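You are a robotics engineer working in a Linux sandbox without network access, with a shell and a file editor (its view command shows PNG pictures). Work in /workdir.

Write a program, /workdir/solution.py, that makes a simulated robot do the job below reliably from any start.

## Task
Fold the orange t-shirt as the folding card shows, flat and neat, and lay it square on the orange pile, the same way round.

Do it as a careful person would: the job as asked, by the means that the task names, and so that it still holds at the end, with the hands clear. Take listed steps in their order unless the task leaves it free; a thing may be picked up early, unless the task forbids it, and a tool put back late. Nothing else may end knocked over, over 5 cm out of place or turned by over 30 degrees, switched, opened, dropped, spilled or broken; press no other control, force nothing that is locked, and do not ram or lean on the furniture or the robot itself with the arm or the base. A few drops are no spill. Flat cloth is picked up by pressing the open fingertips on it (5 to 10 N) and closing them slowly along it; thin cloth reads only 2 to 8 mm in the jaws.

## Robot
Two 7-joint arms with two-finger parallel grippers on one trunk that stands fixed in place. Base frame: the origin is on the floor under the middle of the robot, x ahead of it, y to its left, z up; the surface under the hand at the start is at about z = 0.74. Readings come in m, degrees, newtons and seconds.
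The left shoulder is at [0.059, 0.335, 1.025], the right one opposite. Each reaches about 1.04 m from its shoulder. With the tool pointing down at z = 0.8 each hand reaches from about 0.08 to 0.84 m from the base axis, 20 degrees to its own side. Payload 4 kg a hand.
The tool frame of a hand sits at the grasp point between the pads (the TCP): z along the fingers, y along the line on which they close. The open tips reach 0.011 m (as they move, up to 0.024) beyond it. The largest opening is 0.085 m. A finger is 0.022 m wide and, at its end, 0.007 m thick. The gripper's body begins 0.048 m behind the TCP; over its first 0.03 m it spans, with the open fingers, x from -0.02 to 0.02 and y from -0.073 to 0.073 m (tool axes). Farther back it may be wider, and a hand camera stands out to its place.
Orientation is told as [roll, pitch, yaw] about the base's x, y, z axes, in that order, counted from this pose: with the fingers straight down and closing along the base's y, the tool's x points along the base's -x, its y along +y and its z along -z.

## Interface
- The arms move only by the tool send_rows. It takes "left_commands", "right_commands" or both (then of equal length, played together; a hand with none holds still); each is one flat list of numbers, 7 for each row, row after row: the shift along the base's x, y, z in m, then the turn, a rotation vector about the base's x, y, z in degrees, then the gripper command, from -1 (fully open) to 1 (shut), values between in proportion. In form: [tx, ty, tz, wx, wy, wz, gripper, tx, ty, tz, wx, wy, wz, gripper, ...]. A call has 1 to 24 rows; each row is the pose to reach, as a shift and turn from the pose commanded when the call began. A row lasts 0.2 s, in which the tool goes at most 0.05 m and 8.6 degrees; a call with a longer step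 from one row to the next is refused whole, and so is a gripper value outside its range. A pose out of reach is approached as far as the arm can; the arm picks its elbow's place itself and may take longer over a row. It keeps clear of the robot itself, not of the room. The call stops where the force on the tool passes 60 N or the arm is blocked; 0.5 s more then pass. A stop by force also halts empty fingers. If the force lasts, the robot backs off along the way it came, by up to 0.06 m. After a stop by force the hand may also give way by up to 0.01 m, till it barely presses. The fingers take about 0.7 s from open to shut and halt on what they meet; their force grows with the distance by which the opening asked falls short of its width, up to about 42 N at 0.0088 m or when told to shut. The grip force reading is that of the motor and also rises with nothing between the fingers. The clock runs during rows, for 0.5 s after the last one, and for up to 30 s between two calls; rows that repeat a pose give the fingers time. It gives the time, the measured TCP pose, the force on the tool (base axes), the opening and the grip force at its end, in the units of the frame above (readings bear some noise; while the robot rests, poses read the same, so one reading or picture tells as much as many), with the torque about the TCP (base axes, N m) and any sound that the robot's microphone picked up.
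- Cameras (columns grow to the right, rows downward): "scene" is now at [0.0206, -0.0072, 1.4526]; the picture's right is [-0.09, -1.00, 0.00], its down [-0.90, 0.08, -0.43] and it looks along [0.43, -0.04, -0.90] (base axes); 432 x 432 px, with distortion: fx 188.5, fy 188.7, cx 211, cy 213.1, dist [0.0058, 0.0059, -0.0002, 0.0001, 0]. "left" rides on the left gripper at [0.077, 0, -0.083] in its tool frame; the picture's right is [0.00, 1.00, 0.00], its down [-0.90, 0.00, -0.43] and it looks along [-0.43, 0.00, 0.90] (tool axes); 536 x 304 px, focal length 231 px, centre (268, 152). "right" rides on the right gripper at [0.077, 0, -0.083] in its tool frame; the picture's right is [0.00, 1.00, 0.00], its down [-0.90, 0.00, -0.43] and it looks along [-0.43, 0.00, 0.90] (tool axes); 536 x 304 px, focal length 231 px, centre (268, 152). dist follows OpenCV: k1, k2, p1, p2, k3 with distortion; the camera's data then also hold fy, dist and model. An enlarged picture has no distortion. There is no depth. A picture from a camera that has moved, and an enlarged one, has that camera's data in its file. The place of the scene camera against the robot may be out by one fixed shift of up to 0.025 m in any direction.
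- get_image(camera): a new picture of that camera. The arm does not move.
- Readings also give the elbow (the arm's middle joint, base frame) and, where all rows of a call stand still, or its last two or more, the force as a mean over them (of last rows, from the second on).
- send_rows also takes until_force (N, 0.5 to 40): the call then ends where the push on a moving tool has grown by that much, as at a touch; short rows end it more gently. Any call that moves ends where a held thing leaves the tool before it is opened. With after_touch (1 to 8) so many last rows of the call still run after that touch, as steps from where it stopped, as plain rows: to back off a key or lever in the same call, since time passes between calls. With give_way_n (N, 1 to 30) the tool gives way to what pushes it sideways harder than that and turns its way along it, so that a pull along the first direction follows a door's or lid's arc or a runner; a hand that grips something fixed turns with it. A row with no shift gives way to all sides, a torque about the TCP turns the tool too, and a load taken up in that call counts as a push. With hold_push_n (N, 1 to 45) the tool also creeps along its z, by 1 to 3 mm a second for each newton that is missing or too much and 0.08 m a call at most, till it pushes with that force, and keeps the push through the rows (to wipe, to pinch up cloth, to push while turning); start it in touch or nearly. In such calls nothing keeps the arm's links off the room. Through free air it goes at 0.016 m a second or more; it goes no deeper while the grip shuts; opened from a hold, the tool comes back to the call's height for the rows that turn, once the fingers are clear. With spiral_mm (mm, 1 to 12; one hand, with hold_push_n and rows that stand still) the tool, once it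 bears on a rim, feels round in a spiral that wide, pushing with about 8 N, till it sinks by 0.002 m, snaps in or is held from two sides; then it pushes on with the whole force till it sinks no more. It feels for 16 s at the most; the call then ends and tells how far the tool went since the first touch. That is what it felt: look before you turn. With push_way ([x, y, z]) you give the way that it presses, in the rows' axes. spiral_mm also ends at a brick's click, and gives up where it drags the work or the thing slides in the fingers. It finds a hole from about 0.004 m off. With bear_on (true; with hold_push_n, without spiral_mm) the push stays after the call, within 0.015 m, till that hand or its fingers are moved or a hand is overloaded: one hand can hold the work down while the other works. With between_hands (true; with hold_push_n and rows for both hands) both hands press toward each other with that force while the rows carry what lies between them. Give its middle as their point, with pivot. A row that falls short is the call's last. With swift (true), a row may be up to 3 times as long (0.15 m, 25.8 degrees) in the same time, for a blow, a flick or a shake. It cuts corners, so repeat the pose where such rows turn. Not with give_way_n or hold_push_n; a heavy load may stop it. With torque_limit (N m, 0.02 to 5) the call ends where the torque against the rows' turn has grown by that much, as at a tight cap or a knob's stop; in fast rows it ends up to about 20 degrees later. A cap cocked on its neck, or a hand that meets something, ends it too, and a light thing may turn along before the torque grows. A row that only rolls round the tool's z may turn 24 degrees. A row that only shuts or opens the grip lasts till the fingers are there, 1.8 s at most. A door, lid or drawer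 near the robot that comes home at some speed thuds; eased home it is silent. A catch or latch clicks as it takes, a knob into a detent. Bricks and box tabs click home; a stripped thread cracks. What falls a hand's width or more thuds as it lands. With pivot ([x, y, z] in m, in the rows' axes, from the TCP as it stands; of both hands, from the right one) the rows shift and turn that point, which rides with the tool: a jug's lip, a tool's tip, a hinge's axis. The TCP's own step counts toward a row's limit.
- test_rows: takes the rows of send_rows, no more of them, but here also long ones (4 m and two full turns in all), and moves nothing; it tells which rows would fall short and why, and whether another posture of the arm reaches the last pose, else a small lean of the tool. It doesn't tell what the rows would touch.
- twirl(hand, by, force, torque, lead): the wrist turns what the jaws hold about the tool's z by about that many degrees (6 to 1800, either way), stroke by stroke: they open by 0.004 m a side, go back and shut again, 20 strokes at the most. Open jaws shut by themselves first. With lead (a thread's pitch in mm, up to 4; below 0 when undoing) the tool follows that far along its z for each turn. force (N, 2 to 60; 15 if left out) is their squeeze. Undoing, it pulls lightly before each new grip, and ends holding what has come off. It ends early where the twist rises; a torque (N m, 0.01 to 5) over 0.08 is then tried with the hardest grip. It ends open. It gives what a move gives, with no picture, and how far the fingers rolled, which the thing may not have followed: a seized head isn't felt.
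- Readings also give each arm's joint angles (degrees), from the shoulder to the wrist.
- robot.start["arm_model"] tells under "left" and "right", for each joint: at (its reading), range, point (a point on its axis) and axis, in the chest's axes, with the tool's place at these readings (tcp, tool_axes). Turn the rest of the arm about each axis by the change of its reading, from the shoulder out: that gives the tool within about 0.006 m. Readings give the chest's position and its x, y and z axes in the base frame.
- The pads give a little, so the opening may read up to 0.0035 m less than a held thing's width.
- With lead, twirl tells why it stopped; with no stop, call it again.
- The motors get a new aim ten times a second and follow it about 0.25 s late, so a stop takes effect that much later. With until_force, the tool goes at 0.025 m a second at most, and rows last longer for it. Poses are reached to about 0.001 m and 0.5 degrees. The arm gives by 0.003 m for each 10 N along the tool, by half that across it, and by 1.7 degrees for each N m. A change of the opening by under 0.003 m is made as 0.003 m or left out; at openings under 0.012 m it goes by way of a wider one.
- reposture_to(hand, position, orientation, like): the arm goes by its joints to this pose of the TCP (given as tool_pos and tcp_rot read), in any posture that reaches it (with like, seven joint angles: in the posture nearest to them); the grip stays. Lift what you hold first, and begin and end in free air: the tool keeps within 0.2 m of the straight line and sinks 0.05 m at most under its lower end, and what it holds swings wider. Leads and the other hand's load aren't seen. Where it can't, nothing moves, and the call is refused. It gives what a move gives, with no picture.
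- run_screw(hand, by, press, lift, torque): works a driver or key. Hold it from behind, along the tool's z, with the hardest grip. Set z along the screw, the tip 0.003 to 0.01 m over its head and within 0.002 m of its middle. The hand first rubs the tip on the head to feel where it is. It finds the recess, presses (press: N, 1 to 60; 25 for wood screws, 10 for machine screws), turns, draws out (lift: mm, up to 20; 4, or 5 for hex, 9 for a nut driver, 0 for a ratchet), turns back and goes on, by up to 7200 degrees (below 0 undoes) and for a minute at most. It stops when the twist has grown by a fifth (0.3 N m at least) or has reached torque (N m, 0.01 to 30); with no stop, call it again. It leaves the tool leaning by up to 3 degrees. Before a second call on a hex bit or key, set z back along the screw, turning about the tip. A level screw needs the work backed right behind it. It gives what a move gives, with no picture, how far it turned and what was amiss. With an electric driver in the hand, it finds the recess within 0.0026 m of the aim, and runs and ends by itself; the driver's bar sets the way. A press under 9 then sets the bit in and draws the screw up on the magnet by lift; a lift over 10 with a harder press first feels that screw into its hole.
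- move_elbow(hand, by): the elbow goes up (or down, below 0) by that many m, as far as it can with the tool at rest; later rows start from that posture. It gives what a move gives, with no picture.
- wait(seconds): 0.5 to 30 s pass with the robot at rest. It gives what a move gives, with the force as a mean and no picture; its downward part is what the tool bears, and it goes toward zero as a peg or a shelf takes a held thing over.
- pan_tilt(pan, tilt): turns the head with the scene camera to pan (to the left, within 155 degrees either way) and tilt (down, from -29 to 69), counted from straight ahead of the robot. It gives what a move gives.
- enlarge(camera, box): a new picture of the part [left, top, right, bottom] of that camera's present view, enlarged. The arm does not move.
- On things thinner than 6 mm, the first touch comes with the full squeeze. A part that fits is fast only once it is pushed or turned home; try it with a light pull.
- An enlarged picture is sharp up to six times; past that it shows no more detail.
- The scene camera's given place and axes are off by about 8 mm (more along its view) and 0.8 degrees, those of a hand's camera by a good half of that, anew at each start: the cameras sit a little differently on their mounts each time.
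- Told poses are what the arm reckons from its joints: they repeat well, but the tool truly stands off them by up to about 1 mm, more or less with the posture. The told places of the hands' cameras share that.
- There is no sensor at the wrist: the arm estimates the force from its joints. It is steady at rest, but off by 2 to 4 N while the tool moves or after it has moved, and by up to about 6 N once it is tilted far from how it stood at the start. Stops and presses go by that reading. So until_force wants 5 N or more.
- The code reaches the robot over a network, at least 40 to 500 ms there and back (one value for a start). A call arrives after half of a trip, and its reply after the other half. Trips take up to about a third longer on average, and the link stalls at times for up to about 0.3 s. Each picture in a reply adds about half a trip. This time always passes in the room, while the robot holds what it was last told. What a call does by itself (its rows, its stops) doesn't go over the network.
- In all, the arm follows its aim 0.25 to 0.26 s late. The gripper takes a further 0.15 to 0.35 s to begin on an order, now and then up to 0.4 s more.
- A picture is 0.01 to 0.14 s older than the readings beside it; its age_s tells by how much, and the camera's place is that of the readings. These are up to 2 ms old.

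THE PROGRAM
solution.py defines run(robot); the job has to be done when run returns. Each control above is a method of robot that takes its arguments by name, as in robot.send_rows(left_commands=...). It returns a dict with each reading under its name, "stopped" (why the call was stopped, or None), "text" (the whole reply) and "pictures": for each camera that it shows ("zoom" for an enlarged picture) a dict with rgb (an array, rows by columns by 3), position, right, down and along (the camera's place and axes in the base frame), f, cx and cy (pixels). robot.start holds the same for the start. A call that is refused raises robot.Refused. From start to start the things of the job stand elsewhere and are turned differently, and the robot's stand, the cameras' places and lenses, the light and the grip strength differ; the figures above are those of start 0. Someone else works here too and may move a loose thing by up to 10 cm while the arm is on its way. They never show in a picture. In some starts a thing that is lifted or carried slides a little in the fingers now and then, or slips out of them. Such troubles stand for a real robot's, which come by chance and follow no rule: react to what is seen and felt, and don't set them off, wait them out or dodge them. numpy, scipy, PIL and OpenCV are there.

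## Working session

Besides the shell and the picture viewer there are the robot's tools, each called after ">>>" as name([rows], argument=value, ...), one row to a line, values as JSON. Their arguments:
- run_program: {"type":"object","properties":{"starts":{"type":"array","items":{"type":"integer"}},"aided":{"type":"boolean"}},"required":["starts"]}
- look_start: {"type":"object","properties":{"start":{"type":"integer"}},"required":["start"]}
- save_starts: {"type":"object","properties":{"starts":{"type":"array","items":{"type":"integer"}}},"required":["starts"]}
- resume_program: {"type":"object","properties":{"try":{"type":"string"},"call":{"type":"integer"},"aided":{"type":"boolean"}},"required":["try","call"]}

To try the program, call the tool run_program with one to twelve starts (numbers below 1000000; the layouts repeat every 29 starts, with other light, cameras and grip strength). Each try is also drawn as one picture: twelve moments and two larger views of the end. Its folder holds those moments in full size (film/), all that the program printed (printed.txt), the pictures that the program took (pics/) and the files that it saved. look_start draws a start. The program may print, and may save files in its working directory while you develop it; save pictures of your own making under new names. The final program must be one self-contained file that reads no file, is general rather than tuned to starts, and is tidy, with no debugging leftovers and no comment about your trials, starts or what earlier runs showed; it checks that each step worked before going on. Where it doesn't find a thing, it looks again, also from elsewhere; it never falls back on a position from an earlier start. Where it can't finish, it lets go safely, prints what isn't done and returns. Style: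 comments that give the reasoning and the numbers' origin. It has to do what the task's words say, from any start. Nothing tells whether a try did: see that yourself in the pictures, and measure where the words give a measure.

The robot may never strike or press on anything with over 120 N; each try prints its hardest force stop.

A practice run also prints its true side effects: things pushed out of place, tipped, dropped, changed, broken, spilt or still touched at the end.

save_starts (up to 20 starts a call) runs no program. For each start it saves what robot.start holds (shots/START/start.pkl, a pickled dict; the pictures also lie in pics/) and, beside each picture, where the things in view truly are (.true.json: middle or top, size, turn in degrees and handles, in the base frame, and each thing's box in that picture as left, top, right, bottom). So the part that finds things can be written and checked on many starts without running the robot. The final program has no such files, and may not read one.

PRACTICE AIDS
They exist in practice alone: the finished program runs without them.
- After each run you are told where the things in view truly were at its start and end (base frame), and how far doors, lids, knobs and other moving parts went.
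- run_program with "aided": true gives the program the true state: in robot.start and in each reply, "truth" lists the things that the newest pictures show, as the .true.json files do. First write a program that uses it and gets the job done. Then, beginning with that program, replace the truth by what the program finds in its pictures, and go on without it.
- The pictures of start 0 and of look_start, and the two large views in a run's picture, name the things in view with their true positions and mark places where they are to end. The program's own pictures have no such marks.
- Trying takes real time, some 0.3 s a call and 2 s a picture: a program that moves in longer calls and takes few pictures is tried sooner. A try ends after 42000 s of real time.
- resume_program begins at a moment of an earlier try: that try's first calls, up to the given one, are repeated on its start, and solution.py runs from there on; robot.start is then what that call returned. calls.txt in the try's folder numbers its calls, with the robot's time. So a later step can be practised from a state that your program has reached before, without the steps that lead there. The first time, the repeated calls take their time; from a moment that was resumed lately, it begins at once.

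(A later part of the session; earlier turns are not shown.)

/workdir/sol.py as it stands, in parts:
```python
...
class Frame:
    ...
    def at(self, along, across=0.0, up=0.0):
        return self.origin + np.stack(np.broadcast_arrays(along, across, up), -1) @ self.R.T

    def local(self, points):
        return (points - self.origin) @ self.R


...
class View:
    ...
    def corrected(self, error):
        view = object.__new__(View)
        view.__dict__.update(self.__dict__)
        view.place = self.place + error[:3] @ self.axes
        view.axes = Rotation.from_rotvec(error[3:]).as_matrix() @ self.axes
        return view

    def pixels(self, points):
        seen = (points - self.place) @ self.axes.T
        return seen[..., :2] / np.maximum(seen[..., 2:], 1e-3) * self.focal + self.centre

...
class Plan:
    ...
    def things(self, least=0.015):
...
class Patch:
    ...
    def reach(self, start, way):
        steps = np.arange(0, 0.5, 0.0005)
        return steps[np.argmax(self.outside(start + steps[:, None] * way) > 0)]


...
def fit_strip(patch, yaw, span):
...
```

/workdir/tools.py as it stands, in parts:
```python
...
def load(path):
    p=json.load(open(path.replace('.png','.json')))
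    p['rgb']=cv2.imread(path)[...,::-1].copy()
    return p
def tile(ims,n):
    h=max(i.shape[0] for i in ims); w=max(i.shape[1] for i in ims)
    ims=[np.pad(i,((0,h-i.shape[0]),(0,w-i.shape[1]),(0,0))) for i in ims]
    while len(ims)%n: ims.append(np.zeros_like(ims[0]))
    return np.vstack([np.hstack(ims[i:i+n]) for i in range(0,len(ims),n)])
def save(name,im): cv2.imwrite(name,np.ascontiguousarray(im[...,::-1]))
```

```bash
cd /workdir && cat dev.py var.py && cat pick.py lg.sh fin.py && ls runs | tail -30
```

```text
# ---- practice overlay
import time, pickle
T0=time.time(); JOB=None; LOG=[]
def fmt(x):
    if isinstance(x,str): return x
    a=np.asarray(x,float)
    return ' '.join('%.3f'%v if abs(v)<1 else '%.1f'%v for v in a.ravel())
def note(*a):
    rig=JOB.rig; line=' '.join(fmt(x) for x in a); t=truth()
    if a[0]=='shirt' and t:
        c=np.array(t['own_corners']); d=c[0]-c[1]; line+=' | true '+fmt([*((c[0]+c[1])/2)[:2],np.degrees(np.arctan2(d[1],d[0]))-90])
    LOG.append('[%d %.0f %.0f] %s'%(CALLS[0],rig.now['clock'],time.time()-T0,line)); open('log.txt','w').write('\n'.join(LOG)+'\n')
    if a[0]=='pinch':
        for h in HANDS:
            if rig.asked[h]==0: rig.picture(h)
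    if a[0]=='over': rig.zoom(JOB.middle,0.3)
    if a[0] in ('down','lifted'): rig.picture('left'); rig.picture('right')
    if a[0]=='lifted': rig.zoom(JOB.middle+[0.1,0,0],0.25)
    if a[0]==P.stop: raise Trouble('stop')
    if a[0]=='up': rig.zoom(np.array([0.85,0,0]),0.45)
    if a[0]=='laid' or a[0]=='hang': rig.zoom(JOB.pile_middle+[0.08*(a[0]=='hang'),0,0],0.22)
def truth(name='orange t-shirt'):
    ts=[t for t in JOB.rig.now.get('truth',[]) if t['name']==name]
    return max(ts,key=lambda t:t['centre'][2]) if ts else None
CALLS=[0]; _call=Rig.call
def call(self,name,**k):
    CALLS[0]+=1; was={h:self.opening(h) for h in HANDS}; r=_call(self,name,**k)
    for h in HANDS:
        if name=='send_rows' and self.asked[h]==0 and 0.0005<was[h]<0.012 and self.opening(h)<0.6*was[h]: note('SLIP',h,was[h]*1000,self.opening(h)*1000)
    return r
Rig.call=call
def find_pile(self):
    if not hasattr(self,'pile'):
        self.rig.zoom(self.pile_middle,0.2); t=truth('folded orange t-shirt'); self.survey(self.pile_middle+UP*0.04)
        self.pile=Frame([*t['centre'][:2],0.782],(t['yaw']+270)%360-180)
        self.pile_right=self.pile.at(np.array([-0.115,0.115]),-0.095)[:,1].min()
        pickle.dump(self.rig.errors,open('errors.pkl','wb'))
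    return self.pile,0.1145
Job.find_pile=find_pile
PILES={(.463,.46):0,(.509,.36):1,(.49,.355):2,(.368,.358):3,(.377,.449):4,(.432,.456):5,(.386,.521):6,(.53,.421):7,(.495,.34):8,(.459,.366):9,(.469,.413):10,(.368,.364):11,(.521,.421):12,(.553,.465):13,(.483,.375):14,(.448,.452):15,(.529,.531):16,(.576,.392):17,(.461,.437):18,(.499,.422):19,(.354,.429):20,(.494,.409):21,(.451,.25):22,(.35,.382):23,(.48,.423):24,(.403,.428):25,(.508,.43):26,(.52,.449):27,(.446,.49):28}
def run(robot):
    global JOB
    JOB=job=Job(robot); job.rig.call('pan_tilt',pan=12,tilt=58); job.rig.picture('scene')
    c=truth('folded orange t-shirt')['centre']; n=PILES[min(PILES,key=lambda k:np.hypot(k[0]-c[0],k[1]-c[1]))]
    for k,v in VARIANTS.get(n,{}).items(): setattr(P,k,v)
    try:
        job.do()
        job.rig.zoom(job.pile_middle,0.17)
        job.survey(job.pile.origin); t=truth(); L=job.pile.local; note('done',t['top_z'],'neck',L(np.array(t['neck'])),'corners',L(np.array(t['corners']))[:,:2],'own',L(np.array(t['own_corners']))[:,:2])
    except Exception as e:
        note('TROUBLE',str(e))
        if str(e)!='stop': job.rig.zoom(np.array([0.5,0.1,0]),0.45)
G=Grip(0.017,0.026,2,0.002); GY=Grip(0.015,0.024,2,0.002)
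FOLD=dict(by='fold',spare_hem=-0.018,spare_top=0.002,hem_to=0.45)
VARIANTS={0:dict(flip_lat=0.183),9:dict(flip_lat=0.183,roll_when=(0.6,0.9)),18:dict(flip_lat=0.175,pinch_roll=20,flip_grip=G),26:dict(flip_lat=0.18,pinch_roll=20,flip_grip=G),
 5:dict(flip_lat=0.18,pinch_roll=12,flip_grip=G,friction=0.15,collar_roll=10),16:dict(flip_lat=0.175,pinch_roll=25,flip_grip=G,friction=0.15),
 13:dict(flip_lat=0.19,pinch_yaw=30,flip_grip=GY),3:dict(flip_lat=0.196,pinch_yaw=30,flip_grip=GY,collar_grip=Grip(0.036,0.048,6,0.008)),
 12:dict(FOLD,flip_lat=0.19,pinch_yaw=30,flip_grip=GY,flip_roll=0),28:dict(FOLD,flip_lat=0.178,pinch_roll=20,flip_grip=G,roll_when=(0.6,0.9)),
 20:dict(FOLD,flip_lat=0.183,flip_slack=-0.012),7:dict(FOLD,flip_lat=0.186,pinch_yaw=30,pinch_roll=15,flip_grip=GY)}
# pick.py RUN starts note offset ncol scale [cam] [out]: the picture(s) taken at/after a log note (offset: nth picture of that camera from the note's call on)
import sys,glob,re
from tools import *
run,starts,spec,n,sc=sys.argv[1:6]; out=sys.argv[6] if len(sys.argv)>6 else 'v/a.png'; ims=[]
def pictures(s):
    calls=[l.split() for l in open(f'runs/{run}_start{s}/calls.txt') if l[:1].isdigit() or l[:1]==' ']
    took=[int(c[0]) for c in calls if c[3] in ('get_image','enlarge')]
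    fs=sorted(f for f in glob.glob(f'runs/{run}_start{s}/pics/*.png') if '/000_' not in f)
    return list(zip(took[::-1],fs[::-1]))[::-1]
for s in starts.split(','):
    ps=pictures(s); log=[(int(l[1:].split()[0]),l.split('] ')[1].split()[0]) for l in open(f'runs/{run}_start{s}/log.txt')]
    for item in spec.split(','):
        name,k,cam,off=item.split(':'); cs=[c for c,w in log if w==name]; f=None
        try:
            c=cs[int(k)]; off=int(off); sel=[f for t,f in ps if f.endswith(cam+'.png') and (t>c if off>=0 else t<=c)]; f=sel[off]
        except IndexError: pass
        if f is None: ims.append(np.zeros((10,10,3),'u1')); continue
        im=cv2.imread(f)[...,::-1]; im=np.clip(im*(185/np.percentile(im,90)),0,255).astype('u1'); im=cv2.resize(im,None,fx=float(sc),fy=float(sc),interpolation=cv2.INTER_AREA)
        cv2.putText(im,s+':'+f.split('/')[-1][:5],(3,14),0,0.5,(0,255,0),1); ims.append(im)
save(out,tile(ims,int(n)))
# lg.sh RUN pattern starts...
r=$1; p=$2; shift; shift; for s in "$@"; do echo "== $s"; grep -E "$p" runs/${r}_start$s/log.txt | sed -E 's/^\[([0-9]+) [0-9]+ [0-9]+\]/\1/; s/0\.([0-9]{3})/\1/g' | cut -c1-150; done
# fin.py RUN starts ncol [idx]: last left-hand picture as a plan in the pile's frame; green: pile outline, thin: +-17 mm
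import sys,glob,pickle,re
from tools import *
import sol
run,starts,n=sys.argv[1:4]; idxs=[int(i) for i in (sys.argv[4] if len(sys.argv)>4 else '-1').split(',')]; ims=[]
for s in starts.split(','):
  for idx in idxs:
    E=pickle.load(open(f'runs/{run}_start{s}/errors.pkl','rb'))
    T=json.load(open(f'shots/{int(s)%29}/pics/000_scene.true.json'))['things']; t=max([t for t in T if t['name'].startswith('folded')],key=lambda t:t['centre'][2])
    F=sol.Frame([*t['centre'][:2],0.807],t['yaw']+90)
    v=sol.View(load(sorted(glob.glob(f'runs/{run}_start{s}/pics/*_left.png'))[idx])).corrected(E['left'])
    k=1250; a,c=np.meshgrid(np.arange(0.17,-0.17,-1/k),np.arange(0.15,-0.15,-1/k),indexing='ij')
    im=cv2.remap(v.rgb,v.pixels(F.at(a,c)).astype('f4'),None,cv2.INTER_CUBIC); im=np.clip(im*(200/np.percentile(im,88)),0,255).astype('u1')
    for d,col in ((0,(0,200,0)),(0.017,(90,90,255)),(-0.017,(90,90,255))):
        g=im.copy(); cv2.rectangle(g,(int((0.15-0.0945-d)*k),int((0.17-0.1145-d)*k)),(int((0.15+0.0945+d)*k),int((0.17+0.1145+d)*k)),col,1); im=cv2.addWeighted(im,0.5,g,0.5,0)
    cv2.putText(im,s,(3,16),0,0.6,(0,150,0),2); ims.append(im)
save('v/a.png',tile(ims,int(n)))
010_start22
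010_start26
010_start28
010_start3
010_start5
010_start9
011_start0
011_start1
011_start12
011_start16
011_start18
011_start20
011_start26
011_start28
011_start3
011_start5
011_start7
011_start9
012_start0
012_start12
012_start13
012_start16
012_start18
012_start20
012_start26
012_start28
012_start3
012_start5
012_start7
012_start9
```

```bash
cd /workdir && sed -n 352,420p sol.py; cat tools.py; cat fake.py
```

```text
            self.call("reposture_to", hand=hand, position=tcp.tolist(), like=angles.tolist(),
                      orientation=Rotation.from_matrix(R @ FINGERS_DOWN).as_euler("xyz", degrees=True).tolist())

    def rest(self):
        away = [hand for hand in HANDS if np.linalg.norm(self.pose(hand).tip - self.rest_pose(hand).tip) > 0.01]
        if away:
            raised = {}
            for hand in away:
                tip, R, _ = self.pose(hand)
                raised[hand] = Pose(tip + UP * max(0, TABLE + 0.14 - tip[2]), R, 0.04)
            self.move(raised, {hand: self.rest_pose(hand) for hand in away})
            for hand in away:
                self.straighten(hand)

    def picture(self, camera):
        return View(self.call("get_image", camera=camera)["pictures"][camera])

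    def zoom(self, middle, half):
        square = [[middle[0] + x, middle[1] + y, TABLE] for x in (-half, half) for y in (-half, half)]
        pixels = self.scene.pixels(np.array(square))
        box = np.r_[pixels.min(0), pixels.max(0)].clip(0, self.scene.rgb.shape[0])
        picture = self.call("enlarge", camera="scene", box=[int(edge) for edge in box])["pictures"]["zoom"]
        return View(picture).corrected(self.errors["scene"])


# ----------------------------------------------------------------- the job

class Job:
    def __init__(self, robot):
        self.rig = Rig(robot)

    def calibrate(self):
        rig = self.rig
        rig.scene = View(rig.call("pan_tilt", pan=12, tilt=58).get("pictures", {}).get("scene")
                         or rig.call("get_image", camera="scene")["pictures"]["scene"])
        rig.shift(HANDS, np.zeros(3))
        things = Plan(rig.scene, (0.5, 0.1), 0.6, TABLE).things()
        self.middle, self.pile_middle = things[0].middle, things[1].middle
        sights = []
        for turned in (False, True):
            if turned:
                for hand in HANDS:
                    rig.straighten(hand)
            scene = rig.zoom(self.middle, 0.3)
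            shirt = Plan(scene, self.middle, 0.36, TABLE + 0.002).things()[0]
            for index, hand in enumerate(HANDS):
                view = rig.picture(hand)
                plan = Plan(view, self.middle, 0.36, TABLE + 0.002)
                for patch in plan.things()[:1]:
                    rim = patch.outline[::6]
                    pixels = view.pixels(rim)
                    cells = np.round((rim[:, :2] - plan.corner) / plan.CELL).astype(int)
                    darkest = cv2.erode(plan.rgb[..., 0], np.ones((15, 15)))[tuple(cells.T)]
                    clear = darkest > 0.55 * np.median(plan.rgb[..., 0][patch.mask > 0])
                    sights.append((scene, shirt, view, index + 1, pixels[clear]))

        def misfit(x):
            errors = x.reshape(3, 6)
            return np.concatenate([
                shirt.outside(scene.points(scene.corrected(errors[0]).pixels(
                    view.corrected(errors[index]).points(pixels, shirt.plan.z)), shirt.plan.z))
                for scene, shirt, view, index, pixels in sights])

        spread = [0.015] * 3 + [0.014] * 3 + ([0.004] * 3 + [0.008] * 3) * 2
        x = robust_fit(misfit, spread, (0.02, 0.008, 0.003, 0.0015))
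        note("calibration", np.percentile(np.abs(misfit(x)), [50, 90]) * 1000)
        rig.errors = dict(zip(rig.errors, x.reshape(3, 6)))

    def look(self, height=0.002, half=0.3):
import numpy as np, cv2, pickle, json
def project(p,P):
    P=np.asarray(P,float)-np.asarray(p['position'])
    z=P@np.asarray(p['along']); x=P@np.asarray(p['right'])/z; y=P@np.asarray(p['down'])/z
    if 'dist' in p:
        k1,k2,p1,p2,k3=p['dist']; r2=x*x+y*y; s=1+k1*r2+k2*r2**2+k3*r2**3
        x,y=x*s+2*p1*x*y+p2*(r2+2*x*x), y*s+p1*(r2+2*y*y)+2*p2*x*y
    u=p['f']*x+p['cx']; v=p.get('fy',p['f'])*y+p['cy']
    u=np.where(z>0,u,-1e4)
    return u,v
def ortho(p,z=0.74,xr=(0.1,1.0),yr=(-0.8,0.8),res=0.003):
    xs=np.arange(xr[1],xr[0],-res); ys=np.arange(yr[1],yr[0],-res)
    X,Y=np.meshgrid(xs,ys,indexing='ij')
    u,v=project(p,np.stack([X,Y,np.full_like(X,z)],-1))
    return cv2.remap(p['rgb'],u.astype('f4'),v.astype('f4'),cv2.INTER_LINEAR)
def grid(im,xr,yr,res,step=0.1):
    im=im.copy()
    for x in np.arange(np.ceil(xr[0]/step)*step,xr[1],step):
        r=int((xr[1]-x)/res); cv2.line(im,(0,r),(im.shape[1],r),(0,255,255),1); cv2.putText(im,f'{x:.1f}',(0,r-2),0,0.35,(0,0,255),1)
    for y in np.arange(np.ceil(yr[0]/step)*step,yr[1],step):
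        c=int((yr[1]-y)/res); cv2.line(im,(c,0),(c,im.shape[0]),(0,255,255),1); cv2.putText(im,f'{y:.1f}',(c+1,10),0,0.35,(0,0,255),1)
    return im
def load(path):
    p=json.load(open(path.replace('.png','.json')))
    p['rgb']=cv2.imread(path)[...,::-1].copy()
    return p
def tile(ims,n):
    h=max(i.shape[0] for i in ims); w=max(i.shape[1] for i in ims)
    ims=[np.pad(i,((0,h-i.shape[0]),(0,w-i.shape[1]),(0,0))) for i in ims]
    while len(ims)%n: ims.append(np.zeros_like(ims[0]))
    return np.vstack([np.hstack(ims[i:i+n]) for i in range(0,len(ims),n)])
def save(name,im): cv2.imwrite(name,np.ascontiguousarray(im[...,::-1]))
"""kinematic stand-in for the robot with a painted world, to catch slips of the pen and reach problems before a slow run"""
import pickle,json,sys,numpy as np,cv2
from lib0 import Arm,arms,ori,rpy,Rot,HANDS
import tools
def segdist(a0,a1,b0,b1):
    t=np.linspace(0,1,9)[:,None]; A=a0+(a1-a0)*t; B=b0+(b1-b0)*t
    return np.linalg.norm(A[:,None]-B[None],axis=2).min()
class Fake:
    class Refused(Exception): pass
    def __init__(s,n,S,dp=(0,0,0)):
        s.S=S; s.start=pickle.load(open(f'shots/{n}/start.pkl','rb')); T=json.load(open(f'shots/{n}/pics/000_scene.true.json'))['things']; s.start['truth']=T
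        s.A=arms(s); s.q={h:s.A[h].q0.copy() for h in HANDS}; s.t=0; s.w={h:.085 for h in HANDS}; s.miny=0; s.gap=9; s.pinches=0; s.bad=[]; s.j7=0; s.minx=9
        sh=[t for t in T if t['name']=='orange t-shirt'][0]; nk=np.array(sh['neck']); c=np.array(sh['own_corners']); u=nk-np.array(sh['centre']); yaw=np.degrees(np.arctan2(u[1],u[0]))
        s.sh=S.Frame([*(nk-0.433*u/np.linalg.norm(u))[:2],0.742],yaw); s.clip=[-1,1,0]; s.up=True
        for t in T:
            if t['name'].startswith('folded'): t['centre'][0]+=dp[0]; t['centre'][1]+=dp[1]; t['yaw']+=dp[2]
        p=max([t for t in T if t['name'].startswith('folded')],key=lambda t:t['centre'][2]); s.pile=S.Frame([*p['centre'][:2],0.782],(p['yaw']+270)%360-180)
        s.cam=dict(position=[0.02,0,1.45],f=190.,cx=216.,cy=216.); R=Rot.from_euler('ZY',[12,58],degrees=True).as_matrix(); s.cam.update(right=-R[:,1],down=-R[:,2],along=R[:,0]); s.onpile=False
    def paint(s,c,shape):
        im=np.full(shape+(3,),175,'u1'); S=s.S
        def poly(P,col):
            u,v=tools.project(c,P); cv2.fillPoly(im,[(np.c_[u,v]*16).astype('i4')],col,cv2.LINE_AA,4)
        a=np.linspace(0,6.28,30)
        for z in np.linspace(-0.04,0,9): poly(s.pile.at(np.array([-1,1,1,-1])*0.1145,np.array([-1,-1,1,1])*0.0945,z),(170,92,38))
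        poly(s.pile.at(-0.03+0.04*np.cos(a),0.04*np.sin(a)),(215,185,25))
        if not s.onpile:
            al,ac=S.shirt_outline(); poly(s.sh.at(np.maximum(al,s.clip[2]),np.clip(ac,*s.clip[:2])),(170,92,38))
            if s.up: poly(s.sh.at(0.3+0.04*np.cos(a),0.04*np.sin(a)),(215,185,25))
        return dict(c,rgb=im)
    def rd(s):
        r={'clock':s.t,'stopped':None,'text':'','pictures':{}}
        for h in HANDS:
            p,R,pts,_=s.A[h].fk(s.q[h]); r[h+'_tool_pos']=p.round(4).tolist(); r[h+'_tcp_rot']=rpy(R).round(1).tolist(); r[h+'_joint angles']=s.q[h].round(1).tolist(); r[h+'_elbow']=pts[3].round(3).tolist(); r[h+'_force']=[0,0,0]; r[h+'_opening']=round(max(s.w[h],0.004),4)
        return r
    def send_rows(s,**kw):
        hs=[h for h in HANDS if h+'_commands' in kw]; rows={h:np.array(kw[h+'_commands']).reshape(-1,7) for h in hs}; P0={h:s.A[h].fk(s.q[h]) for h in hs}; last={h:np.zeros(7) for h in hs}; worst=dict.fromkeys(hs,0)
        for i in range(len(rows[hs[0]])):
            assert i<24
            for h in hs:
                r=rows[h][i]; assert np.linalg.norm(r[:3]-last[h][:3])<=0.05,r
                assert np.degrees((Rot.from_rotvec(r[3:6],degrees=True)*Rot.from_rotvec(last[h][3:6],degrees=True).inv()).magnitude())<=8.6
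                last[h]=r; s.q[h],e=s.A[h].ik(P0[h][0]+r[:3],Rot.from_rotvec(r[3:6],degrees=True).as_matrix()@P0[h][1],s.q[h],it=5); worst[h]=max(worst[h],e); s.j7=max(s.j7,abs(s.q[h][6]))
            L={}
            for h in HANDS:
                p,R,pts,_=s.A[h].fk(s.q[h]); L[h]=[pts[1],pts[3],pts[5],p-R[:,2]*0.09]; ys=np.r_[pts[:,1],(p+R@[0.09,0,-0.083])[1]+0.04]
                if ys.min()<s.miny and s.t>5: s.miny=ys.min(); s.wy=(s.pinches,int(ys.argmin()))
            g=min((segdist(L['left'][a],L['left'][a+1],L['right'][b],L['right'][b+1]),a,b) for a in range(3) for b in range(3))
            for h,o in (HANDS,HANDS[::-1]):
                p,R,_,_=s.A[h].fk(s.q[h]); c=p+R@[0.077,0,-0.09]; po,Ro,_,_=s.A[o].fk(s.q[o]); s.cg=min(getattr(s,'cg',9),segdist(c,c,po-Ro[:,2]*0.03,po-Ro[:,2]*0.25))
            if g[0]<s.gap: s.gap=g[0]; s.wg=(s.pinches,s.held if hasattr(s,'held') else 0,g[1:],np.round(L['left'][1:],2).tolist(),np.round(L['right'][1:],2).tolist())
        for h in hs:
            if worst[h]>0.002: s.bad.append('%s@%d:%.3f q%s'%(h[0],s.pinches,worst[h],s.q[h].round().astype(int)))
        was=s.w[hs[0]]
        for h in hs: s.w[h]=(1-rows[h][-1][6])*0.0425
        if 'hold_push_n' in kw and s.w[hs[0]]==0: s.pinches+=1; s.held=True
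        if getattr(s,'held',0) and s.w[hs[0]]>0:
            s.held=False; k=s.pinches
            if len(hs)==2 and s.up:
                m=np.mean([s.A[h].fk(s.q[h])[0] for h in HANDS],0); s.sh=s.S.Frame([m[0]+0.36,m[1],0.742],180); s.up=False
            elif s.clip[0]==-1 and len(hs)==2:
                s.clip[int(s.clip[1]==1)]=0.09 if s.clip[1]==1 else -0.09
            elif len(hs)==1:
                p=s.sh.local(s.A[hs[0]].fk(s.q[hs[0]])[0])
                if p[0]>0.2: s.clip[int(p[1]<0)]=-np.sign(p[1])*0.09
            elif s.clip[2]==0: s.clip[2]=0.22
            else: s.onpile=True
        s.t+=0.2*len(rows[hs[0]])+0.7
        return s.rd()
    def reposture_to(s,hand,position,orientation,like):
        s.q[hand],e=s.A[hand].ik(np.array(position),ori(*orientation),like); s.t+=3
        if e>0.002: s.bad.append('repost')
        return s.rd()
    def wait(s,seconds): s.t+=seconds; return s.rd()
    def pan_tilt(s,pan,tilt): return s.rd()
    def get_image(s,camera):
        if camera=='scene': return dict(s.rd(),pictures={camera:s.paint(s.cam,(432,432))})
        p,R,_,_=s.A[camera].fk(s.q[camera]); c=dict(position=p+R@[0.077,0,-0.083],right=R[:,1],down=R@[-0.9028,0,-0.43],along=R@[-0.43,0,0.9028],f=231.,cx=268.,cy=152.)
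        return dict(s.rd(),pictures={camera:s.paint(c,(304,536))})
    def enlarge(s,camera,box):
        if camera!='scene':
            c=s.get_image(camera)['pictures'][camera]; n=max(box[2]-box[0],box[3]-box[1]); k=432/n; c=dict(c,f=231*k,cx=216-((box[0]+box[2])/2-268)*k,cy=216-((box[1]+box[3])/2-152)*k)
            return dict(s.rd(),pictures={'zoom':s.paint(c,(432,432))})
        n=max(box[2]-box[0],box[3]-box[1]); k=432/n; c=dict(s.cam,f=190*k,cx=216-((box[0]+box[2])/2-216)*k,cy=216-((box[1]+box[3])/2-216)*k)
        return dict(s.rd(),pictures={'zoom':s.paint(c,(432,432))})
if __name__=='__main__':
    import importlib,solution
    for n in sys.argv[1:]:
        importlib.reload(solution); f=Fake(int(n),solution); solution.run(f); print(n,'miny %.3f gap %.3f j7 %.0f t %.0f pinches %d'%(f.miny,f.gap,f.j7,f.t,f.pinches),'cam %.3f'%f.cg,f.wy,f.wg if f.gap<0.11 else '',*f.bad,flush=True)
```

```bash
cd /workdir && python3 pick.py 012 28,20 packet:0:zoom:-1,hang:0:zoom:0,laid:0:zoom:0,done:0:zoom:-2,done:0:zoom:-1 5 0.7 && bash lg.sh 012 '.' 28 20
```

```text
== 28
13 calibration 916 4.2
19 shirt 272 033 914 | true 272 035 516
22 pinch 1.9 2.2
25 up
27 down
35 side 707 001 180.0 fit 5.2 9.5 21.7 at 022 159 338 235
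35 folds 164 165 163 238 162 / 161 164 165
38 pinch 2.2 4.4
41 over
46 side 713 -011 180.3 fit 4.5 8.0 15.5 at 025 -165 328 -249
46 folds 087 088 087 086 082 / 166 167 168
49 pinch 4.1 2.2
52 over
57 strip 173 177 176 174 168 209 212 220 179.2
60 pinch 3.7 3.3
68 packet 176 215 101 106 181.0
71 pinch 7.0 5.6
75 hang
77 laid
80 laid
87 done 819 neck 114 011 -008 corners -087 -080 110 -096 102 110 -091 084 own 099 086 100 -047 061 024 059 -027
== 20
13 calibration 806 1.8
19 shirt 221 -016 4.6 | true 221 -016 4.3
22 pinch 2.2 1.9
25 up
27 down
35 side 657 003 181.1 fit 6.4 13.2 24.4 at 029 166 330 235
35 folds 154 161 165 234 154 / 166 165 161
38 pinch 3.3 2.2
41 SLIP left 3.3 1.9
41 over
47 side 664 -016 178.9 fit 3.0 13.2 18.2 at 038 -163 319 -244
47 folds 078 086 089 095 090 / 163 167 167
50 pinch 2.2 4.4
53 SLIP right 4.4 1.9
53 over
59 strip 165 177 182 183 178 221 218 221 180.0
62 pinch 4.4 6.7
65 SLIP right 6.7 3.3
70 packet 183 221 104 107 179.7
73 pinch 6.7 4.4
77 hang
79 laid
82 laid
89 done 815 neck 114 012 -002 corners -096 -087 103 -092 109 091 -096 085 own 076 043 080 -065 053 026 034 -039
```

View /workdir/v/a.png

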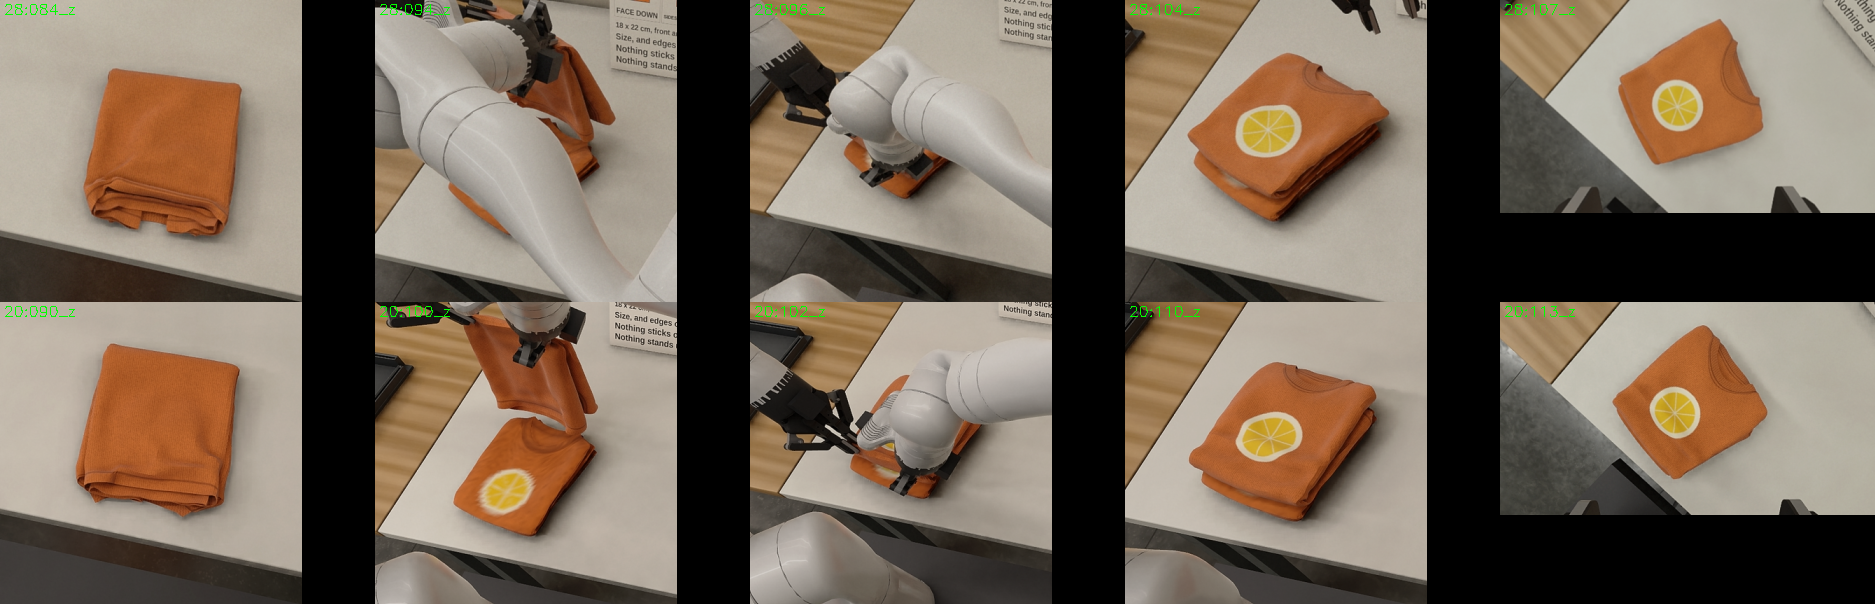

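```bash
cd /workdir && ls runs/012_start0/pics | head -30; head -16 runs/012_start0/calls.txt | cut -c1-150; cat > pf.py <<'E'
import sys,glob,pickle
from tools import *
import sol
from sol import *
ims=[]
for s in (0,3,5,7,9,12,13,16,18,20,26,28):
    E=pickle.load(open(f'runs/012_start{s}/errors.pkl','rb'))
    T=json.load(open(f'shots/{int(s)%29}/pics/000_scene.true.json'))['things']; t=max([t for t in T if t['name'].startswith('folded')],key=lambda t:t['centre'][2])
    F=sol.Frame([*t['centre'][:2],0.782],t['yaw']+90)
    zs=sorted(glob.glob(f'runs/012_start{s}/pics/*_zoom.png'))
    for f,cam in ((zs[2],'scene'),(zs[3],'left')):
        v=sol.View(load(f)).corrected(E[cam])
        k=800; a,c=np.meshgrid(np.arange(0.17,-0.17,-1/k),np.arange(0.15,-0.15,-1/k),indexing='ij')
        im=cv2.remap(v.rgb,v.pixels(F.at(a,c)).astype('f4'),None,cv2.INTER_CUBIC); im=np.clip(im*(200/np.percentile(im,88)),0,255).astype('u1')
        cv2.rectangle(im,(int((0.15-0.0945)*k),int((0.17-0.1145)*k)),(int((0.15+0.0945)*k),int((0.17+0.1145)*k)),(0,200,0),1)
        cv2.putText(im,str(s),(3,16),0,0.6,(0,150,0),2); ims.append(im)
save('v/a.png',tile(ims,8))
E
python3 pf.py
```

```text
000_left.json
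000_left.png
000_right.json
000_right.png
000_scene.json
000_scene.png
002_scene.json
002_scene.png
004_scene.json
004_scene.png
006_zoom.json
006_zoom.png
007_left.json
007_left.png
008_right.json
008_right.png
013_zoom.json
013_zoom.png
014_left.json
014_left.png
015_right.json
015_right.png
016_zoom.json
016_zoom.png
018_left.json
018_left.png
019_zoom.json
019_zoom.png
022_zoom.json
022_zoom.png
1 1.3 s pan_tilt
2 1.4 s get_image
3 2.6 s pan_tilt
4 2.9 s get_image
5 3.8 s send_rows
6 4.2 s enlarge
7 4.4 s get_image
8 4.7 s get_image
9 15.9 s reposture_to
10 26.5 s reposture_to
11 26.6 s enlarge
12 26.9 s get_image
13 27.1 s get_image
14 27.6 s enlarge
15 30.0 s send_rows
16 30.1 s get_image
```

View /workdir/v/a.png

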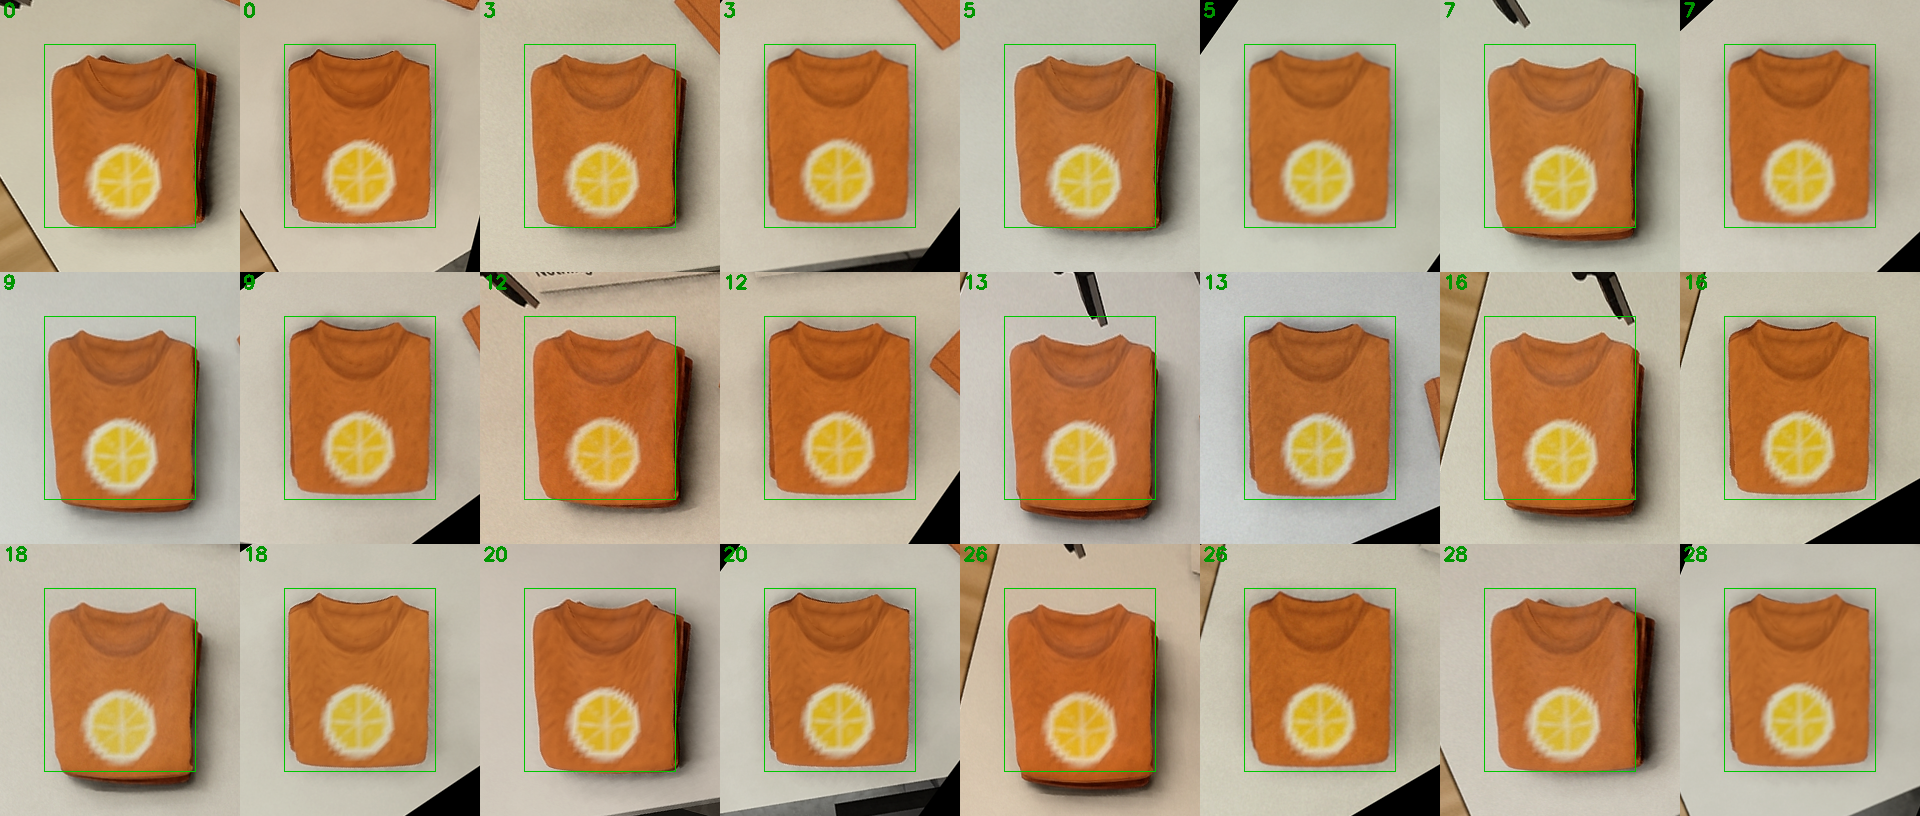

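```bash
cd /workdir && cat > pf2.py <<'E'
import sys,glob,pickle
from tools import *
from sol import *
np.set_printoptions(precision=1,suppress=True,linewidth=200)
for s in (0,3,5,7,9,12,13,16,18,20,26,28):
    E=pickle.load(open(f'runs/012_start{s}/errors.pkl','rb'))
    T=json.load(open(f'shots/{int(s)%29}/pics/000_scene.true.json'))['things']; t=max([t for t in T if t['name'].startswith('folded')],key=lambda t:t['centre'][2])
    F=Frame([*t['centre'][:2],0.782],(t['yaw']+270)%360-180)
    zs=sorted(glob.glob(f'runs/012_start{s}/pics/*_zoom.png'))
    vs=View(load(zs[2])).corrected(E['scene']); vl=View(load(zs[3])).corrected(E['left'])
    out=[]
    ps=[min(Plan(v,F.origin,0.2,0.772).things(),key=lambda t:np.linalg.norm(t.middle-F.origin)) for v in (vs,vl)]
    p=ps[1]; d=p.middle-p.print; yaw=np.degrees(np.arctan2(d[1],d[0]))
    fr,w=fit_strip(p,yaw,0.07); L=fr.local(p.outline); near=p.reach(fr.at(0),-fr.along); c=fr.at((L[:,0].max()-near)/2)
    # triangulate
    A=[];b=[]
    for v,q in zip((vs,vl),ps):
        r=q.print-v.place; r/=np.linalg.norm(r); M=np.eye(3)-np.outer(r,r); A.append(M); b.append(M@v.place)
    X=np.linalg.lstsq(np.vstack(A),np.concatenate(b),rcond=None)[0]
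    print(s,'yaw0 %.1f yaw %.1f'%(yaw-F.yaw,fr.yaw-F.yaw),'c',F.local(c)[:2]*1e3,'w %.0f l %.0f'%(w*1e3,1e3*(L[:,0].max()+near)),'lemon',F.local(p.print)[:2]*1e3,'scene lemon',F.local(ps[0].print)[:2]*1e3,'tri',F.local(X)*1e3, 'area %.4f'%p.area)
E
python3 pf2.py; python3 - <<'E'
import json
for s in (0,5):
    for t in json.load(open(f'/workdir/shots/{s}/pics/000_scene.true.json'))['things']:
        if 'shirt' in t['name']: print({k:v for k,v in t.items() if k!='box'})
E
```

```text
0 yaw0 -0.1 yaw 0.5 c [-0.4 -0.3] w 181 l 223 lemon [-51.8  -0.1] scene lemon [-53.6   3. ] tri [-52.7   0.4  -7.7] area 0.0376
3 yaw0 -0.4 yaw 0.2 c [0.9 1.8] w 182 l 222 lemon [-50.8   2.3] scene lemon [-50.    2.6] tri [-50.5   2.2  -9.1] area 0.0375
5 yaw0 -2.3 yaw -0.3 c [-1.   0.9] w 179 l 220 lemon [-51.8   2.9] scene lemon [-51.1   1.1] tri [-51.3   2.4 -11.2] area 0.0366
7 yaw0 -1.5 yaw 0.6 c [-0.2  0.8] w 180 l 221 lemon [-52.2   2.1] scene lemon [-50.3   4.9] tri [-52.    2.6  -7.1] area 0.0371
9 yaw0 -1.7 yaw -0.2 c [0.1 0.1] w 180 l 222 lemon [-51.4   1.8] scene lemon [-52.5   3.2] tri [-51.9   2.6 -10.3] area 0.0371
12 yaw0 -0.9 yaw -0.4 c [0.1 0.2] w 180 l 221 lemon [-51.3   1.1] scene lemon [-52.1   2.7] tri [-51.8   1.6  -9.4] area 0.0372
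13 yaw0 -1.2 yaw 0.1 c [-1.9  0.5] w 180 l 222 lemon [-53.9   1.8] scene lemon [-52.1   3.5] tri [-53.7   2.3  -8. ] area 0.0371
16 yaw0 -0.6 yaw 0.2 c [0.5 0.9] w 180 l 223 lemon [-51.9   1.5] scene lemon [-51.2   3.3] tri [-51.9   2.1  -8.8] area 0.0374
18 yaw0 -1.6 yaw -0.2 c [-0.7  1.5] w 180 l 221 lemon [-52.8   3.1] scene lemon [-50.8   6.2] tri [-52.6   3.9  -6.7] area 0.0371
20 yaw0 -1.3 yaw -0.2 c [0.4 1.1] w 180 l 222 lemon [-51.1   2.3] scene lemon [-51.3   1.6] tri [-51.1   2.2 -10.8] area 0.0373
26 yaw0 -0.9 yaw 0.4 c [0.5 0. ] w 180 l 224 lemon [-52.2   1.1] scene lemon [-54.   4.] tri [-53.    2.7 -10.6] area 0.0374
28 yaw0 -1.5 yaw 0.3 c [0.4 0.8] w 180 l 219 lemon [-50.1   2.1] scene lemon [-51.8   4.2] tri [-51.    2.4  -8.5] area 0.0368
{'name': 'orange t-shirt', 'centre': [0.521, 0.037, 0.742], 'corners': [[0.282, 0.193, 0.742], [0.298, -0.14, 0.742], [0.648, -0.209, 0.743], [0.623, 0.294, 0.742]], 'top_z': 0.749, 'own_corners': [[0.282, 0.193, 0.742], [0.298, -0.14, 0.742], [0.648, -0.209, 0.743], [0.623, 0.294, 0.742]], 'lies_open': 1.0, 'neck': [0.724, 0.047, 0.742]}
{'name': 'folded orange t-shirt', 'centre': [0.463, 0.46, 0.771], 'size': [0.189, 0.229, 0.021], 'yaw': -121.0, 'tilt': 0, 'foot_top_z': [0.761, 0.782]}
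{'name': 'folded orange t-shirt', 'centre': [0.471, 0.463, 0.75], 'size': [0.189, 0.229, 0.021], 'yaw': -123.0, 'tilt': 0, 'foot_top_z': [0.738, 0.762]}
{'name': 'orange t-shirt', 'centre': [0.476, -0.013, 0.742], 'corners': [[0.235, 0.14, 0.742], [0.255, -0.192, 0.742], [0.605, -0.258, 0.743], [0.576, 0.246, 0.743]], 'top_z': 0.748, 'own_corners': [[0.235, 0.14, 0.742], [0.255, -0.192, 0.742], [0.605, -0.258, 0.743], [0.576, 0.246, 0.743]], 'lies_open': 1.0, 'neck': [0.679, -0.001, 0.742]}
{'name': 'folded orange t-shirt', 'centre': [0.432, 0.456, 0.771], 'size': [0.189, 0.229, 0.021], 'yaw': -100.0, 'tilt': 0, 'foot_top_z': [0.761, 0.782]}
{'name': 'folded orange t-shirt', 'centre': [0.442, 0.454, 0.75], 'size': [0.189, 0.229, 0.021], 'yaw': -103.0, 'tilt': 0, 'foot_top_z': [0.738, 0.762]}
```

```bash
cd /workdir && sed -i "s#pics/\*_left.png'))\[idx\]#pics/*_zoom.png'))[idx]#; s#,0.807\],t#,0.795],t#" fin.py && python3 fin.py 012 28,20 2 && grep -h pinch runs/01[012]_start*/log.txt | awk '{print $5; print $6}' | sort -n | uniq -c | awk '{printf "%s:%s ", $2, $1}'; echo; grep -h -E "TROUBLE" runs/0*_start*/log.txt | cut -d']' -f2 | cut -c1-200 | sort | uniq -c
```

```text
:15 0.000:20 0.700:1 0.800:1 0.900:1 1.1:1 1.3:2 1.5:12 1.6:2 1.7:2 1.9:13 2.0:12 2.1:8 2.2:8 2.3:12 2.4:16 2.5:3 2.6:1 2.7:2 2.8:9 2.9:7 3.0:3 3.1:8 3.2:10 3.3:9 3.5:1 3.6:5 3.7:9 3.9:4 4.0:4 4.1:6 4.3:4 4.4:5 4.7:1 4.8:9 5.0:1 5.2:3 5.3:3 5.5:1 5.6:3 5.7:2 6.0:5 6.3:2 6.4:1 6.5:2 6.7:2 6.8:2 6.9:2 7.0:1 7.1:1 7.3:1 7.7:1 8.0:1 
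      1  TROUBLE a corner of the shirt is not where its shape says
      8  TROUBLE stop
      1  TROUBLE stopped in row 14 (right hand): the arm was blocked (upper arm on something outside); the commanded pose is now the measured one
      1  TROUBLE stopped in row 17 (right hand): the arm was blocked (upper arm on something outside); the commanded pose is now the measured one
      1  TROUBLE stopped in row 7 (left hand): the force on the tool passed its limit at 62 N (the readings are from after the stop); the commanded pose is now the measured one
      1  TROUBLE stopped in row 9 (right hand): the force on the tool passed its limit at 60 N (the readings are from after the stop); the commanded pose is now the measured one
      4  TROUBLE the cloth would not stay in the fingers
      8  TROUBLE the collar lies folded over
```

View /workdir/v/a.png

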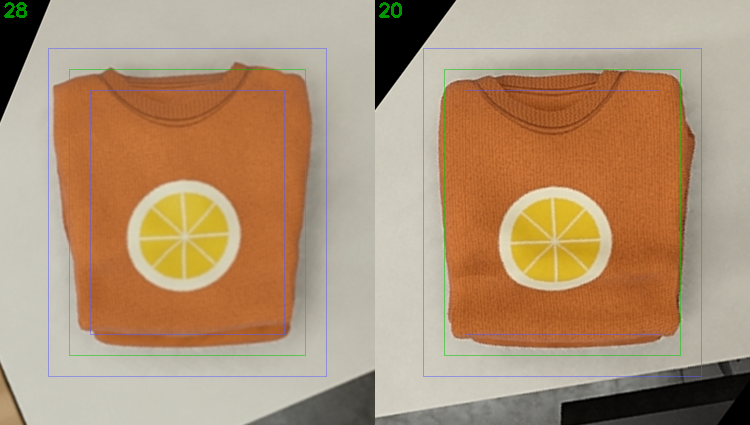

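```bash
cd /workdir && ls runs | sed 's/.*_start//' | sort -n | uniq -c | awk '{printf "%s:%s ", $2, $1}'; echo; ls -d runs/*_start1; for d in runs/*_start1; do echo $d; [ -f $d/log.txt ] && cut -c1-110 $d/log.txt | head -8; done; grep -H SLIP runs/*/log.txt | awk '$NF<1.2' | cut -c1-120; ls runs/011_start1; cat runs/011_start1/printed.txt | head
```

```text
0:7 1:1 3:6 5:6 6:1 7:2 9:4 11:1 12:4 13:1 16:4 18:7 19:1 20:4 22:2 23:1 26:4 28:4 
runs/011_start1
runs/011_start1
[13 21 57] calibration 1.0 2.9
[16 21 62] shirt 0.230 -0.177 7.5 | true 0.230 -0.173 6.7
[19 34 447] pinch 1.3 2.3
[22 39 607] up
[24 44 775] down
[32 56 934] TROUBLE a corner of the shirt is not where its shape says
calls.txt
errors.pkl
film
film.png
log.txt
pics
printed.txt
solution.py
```

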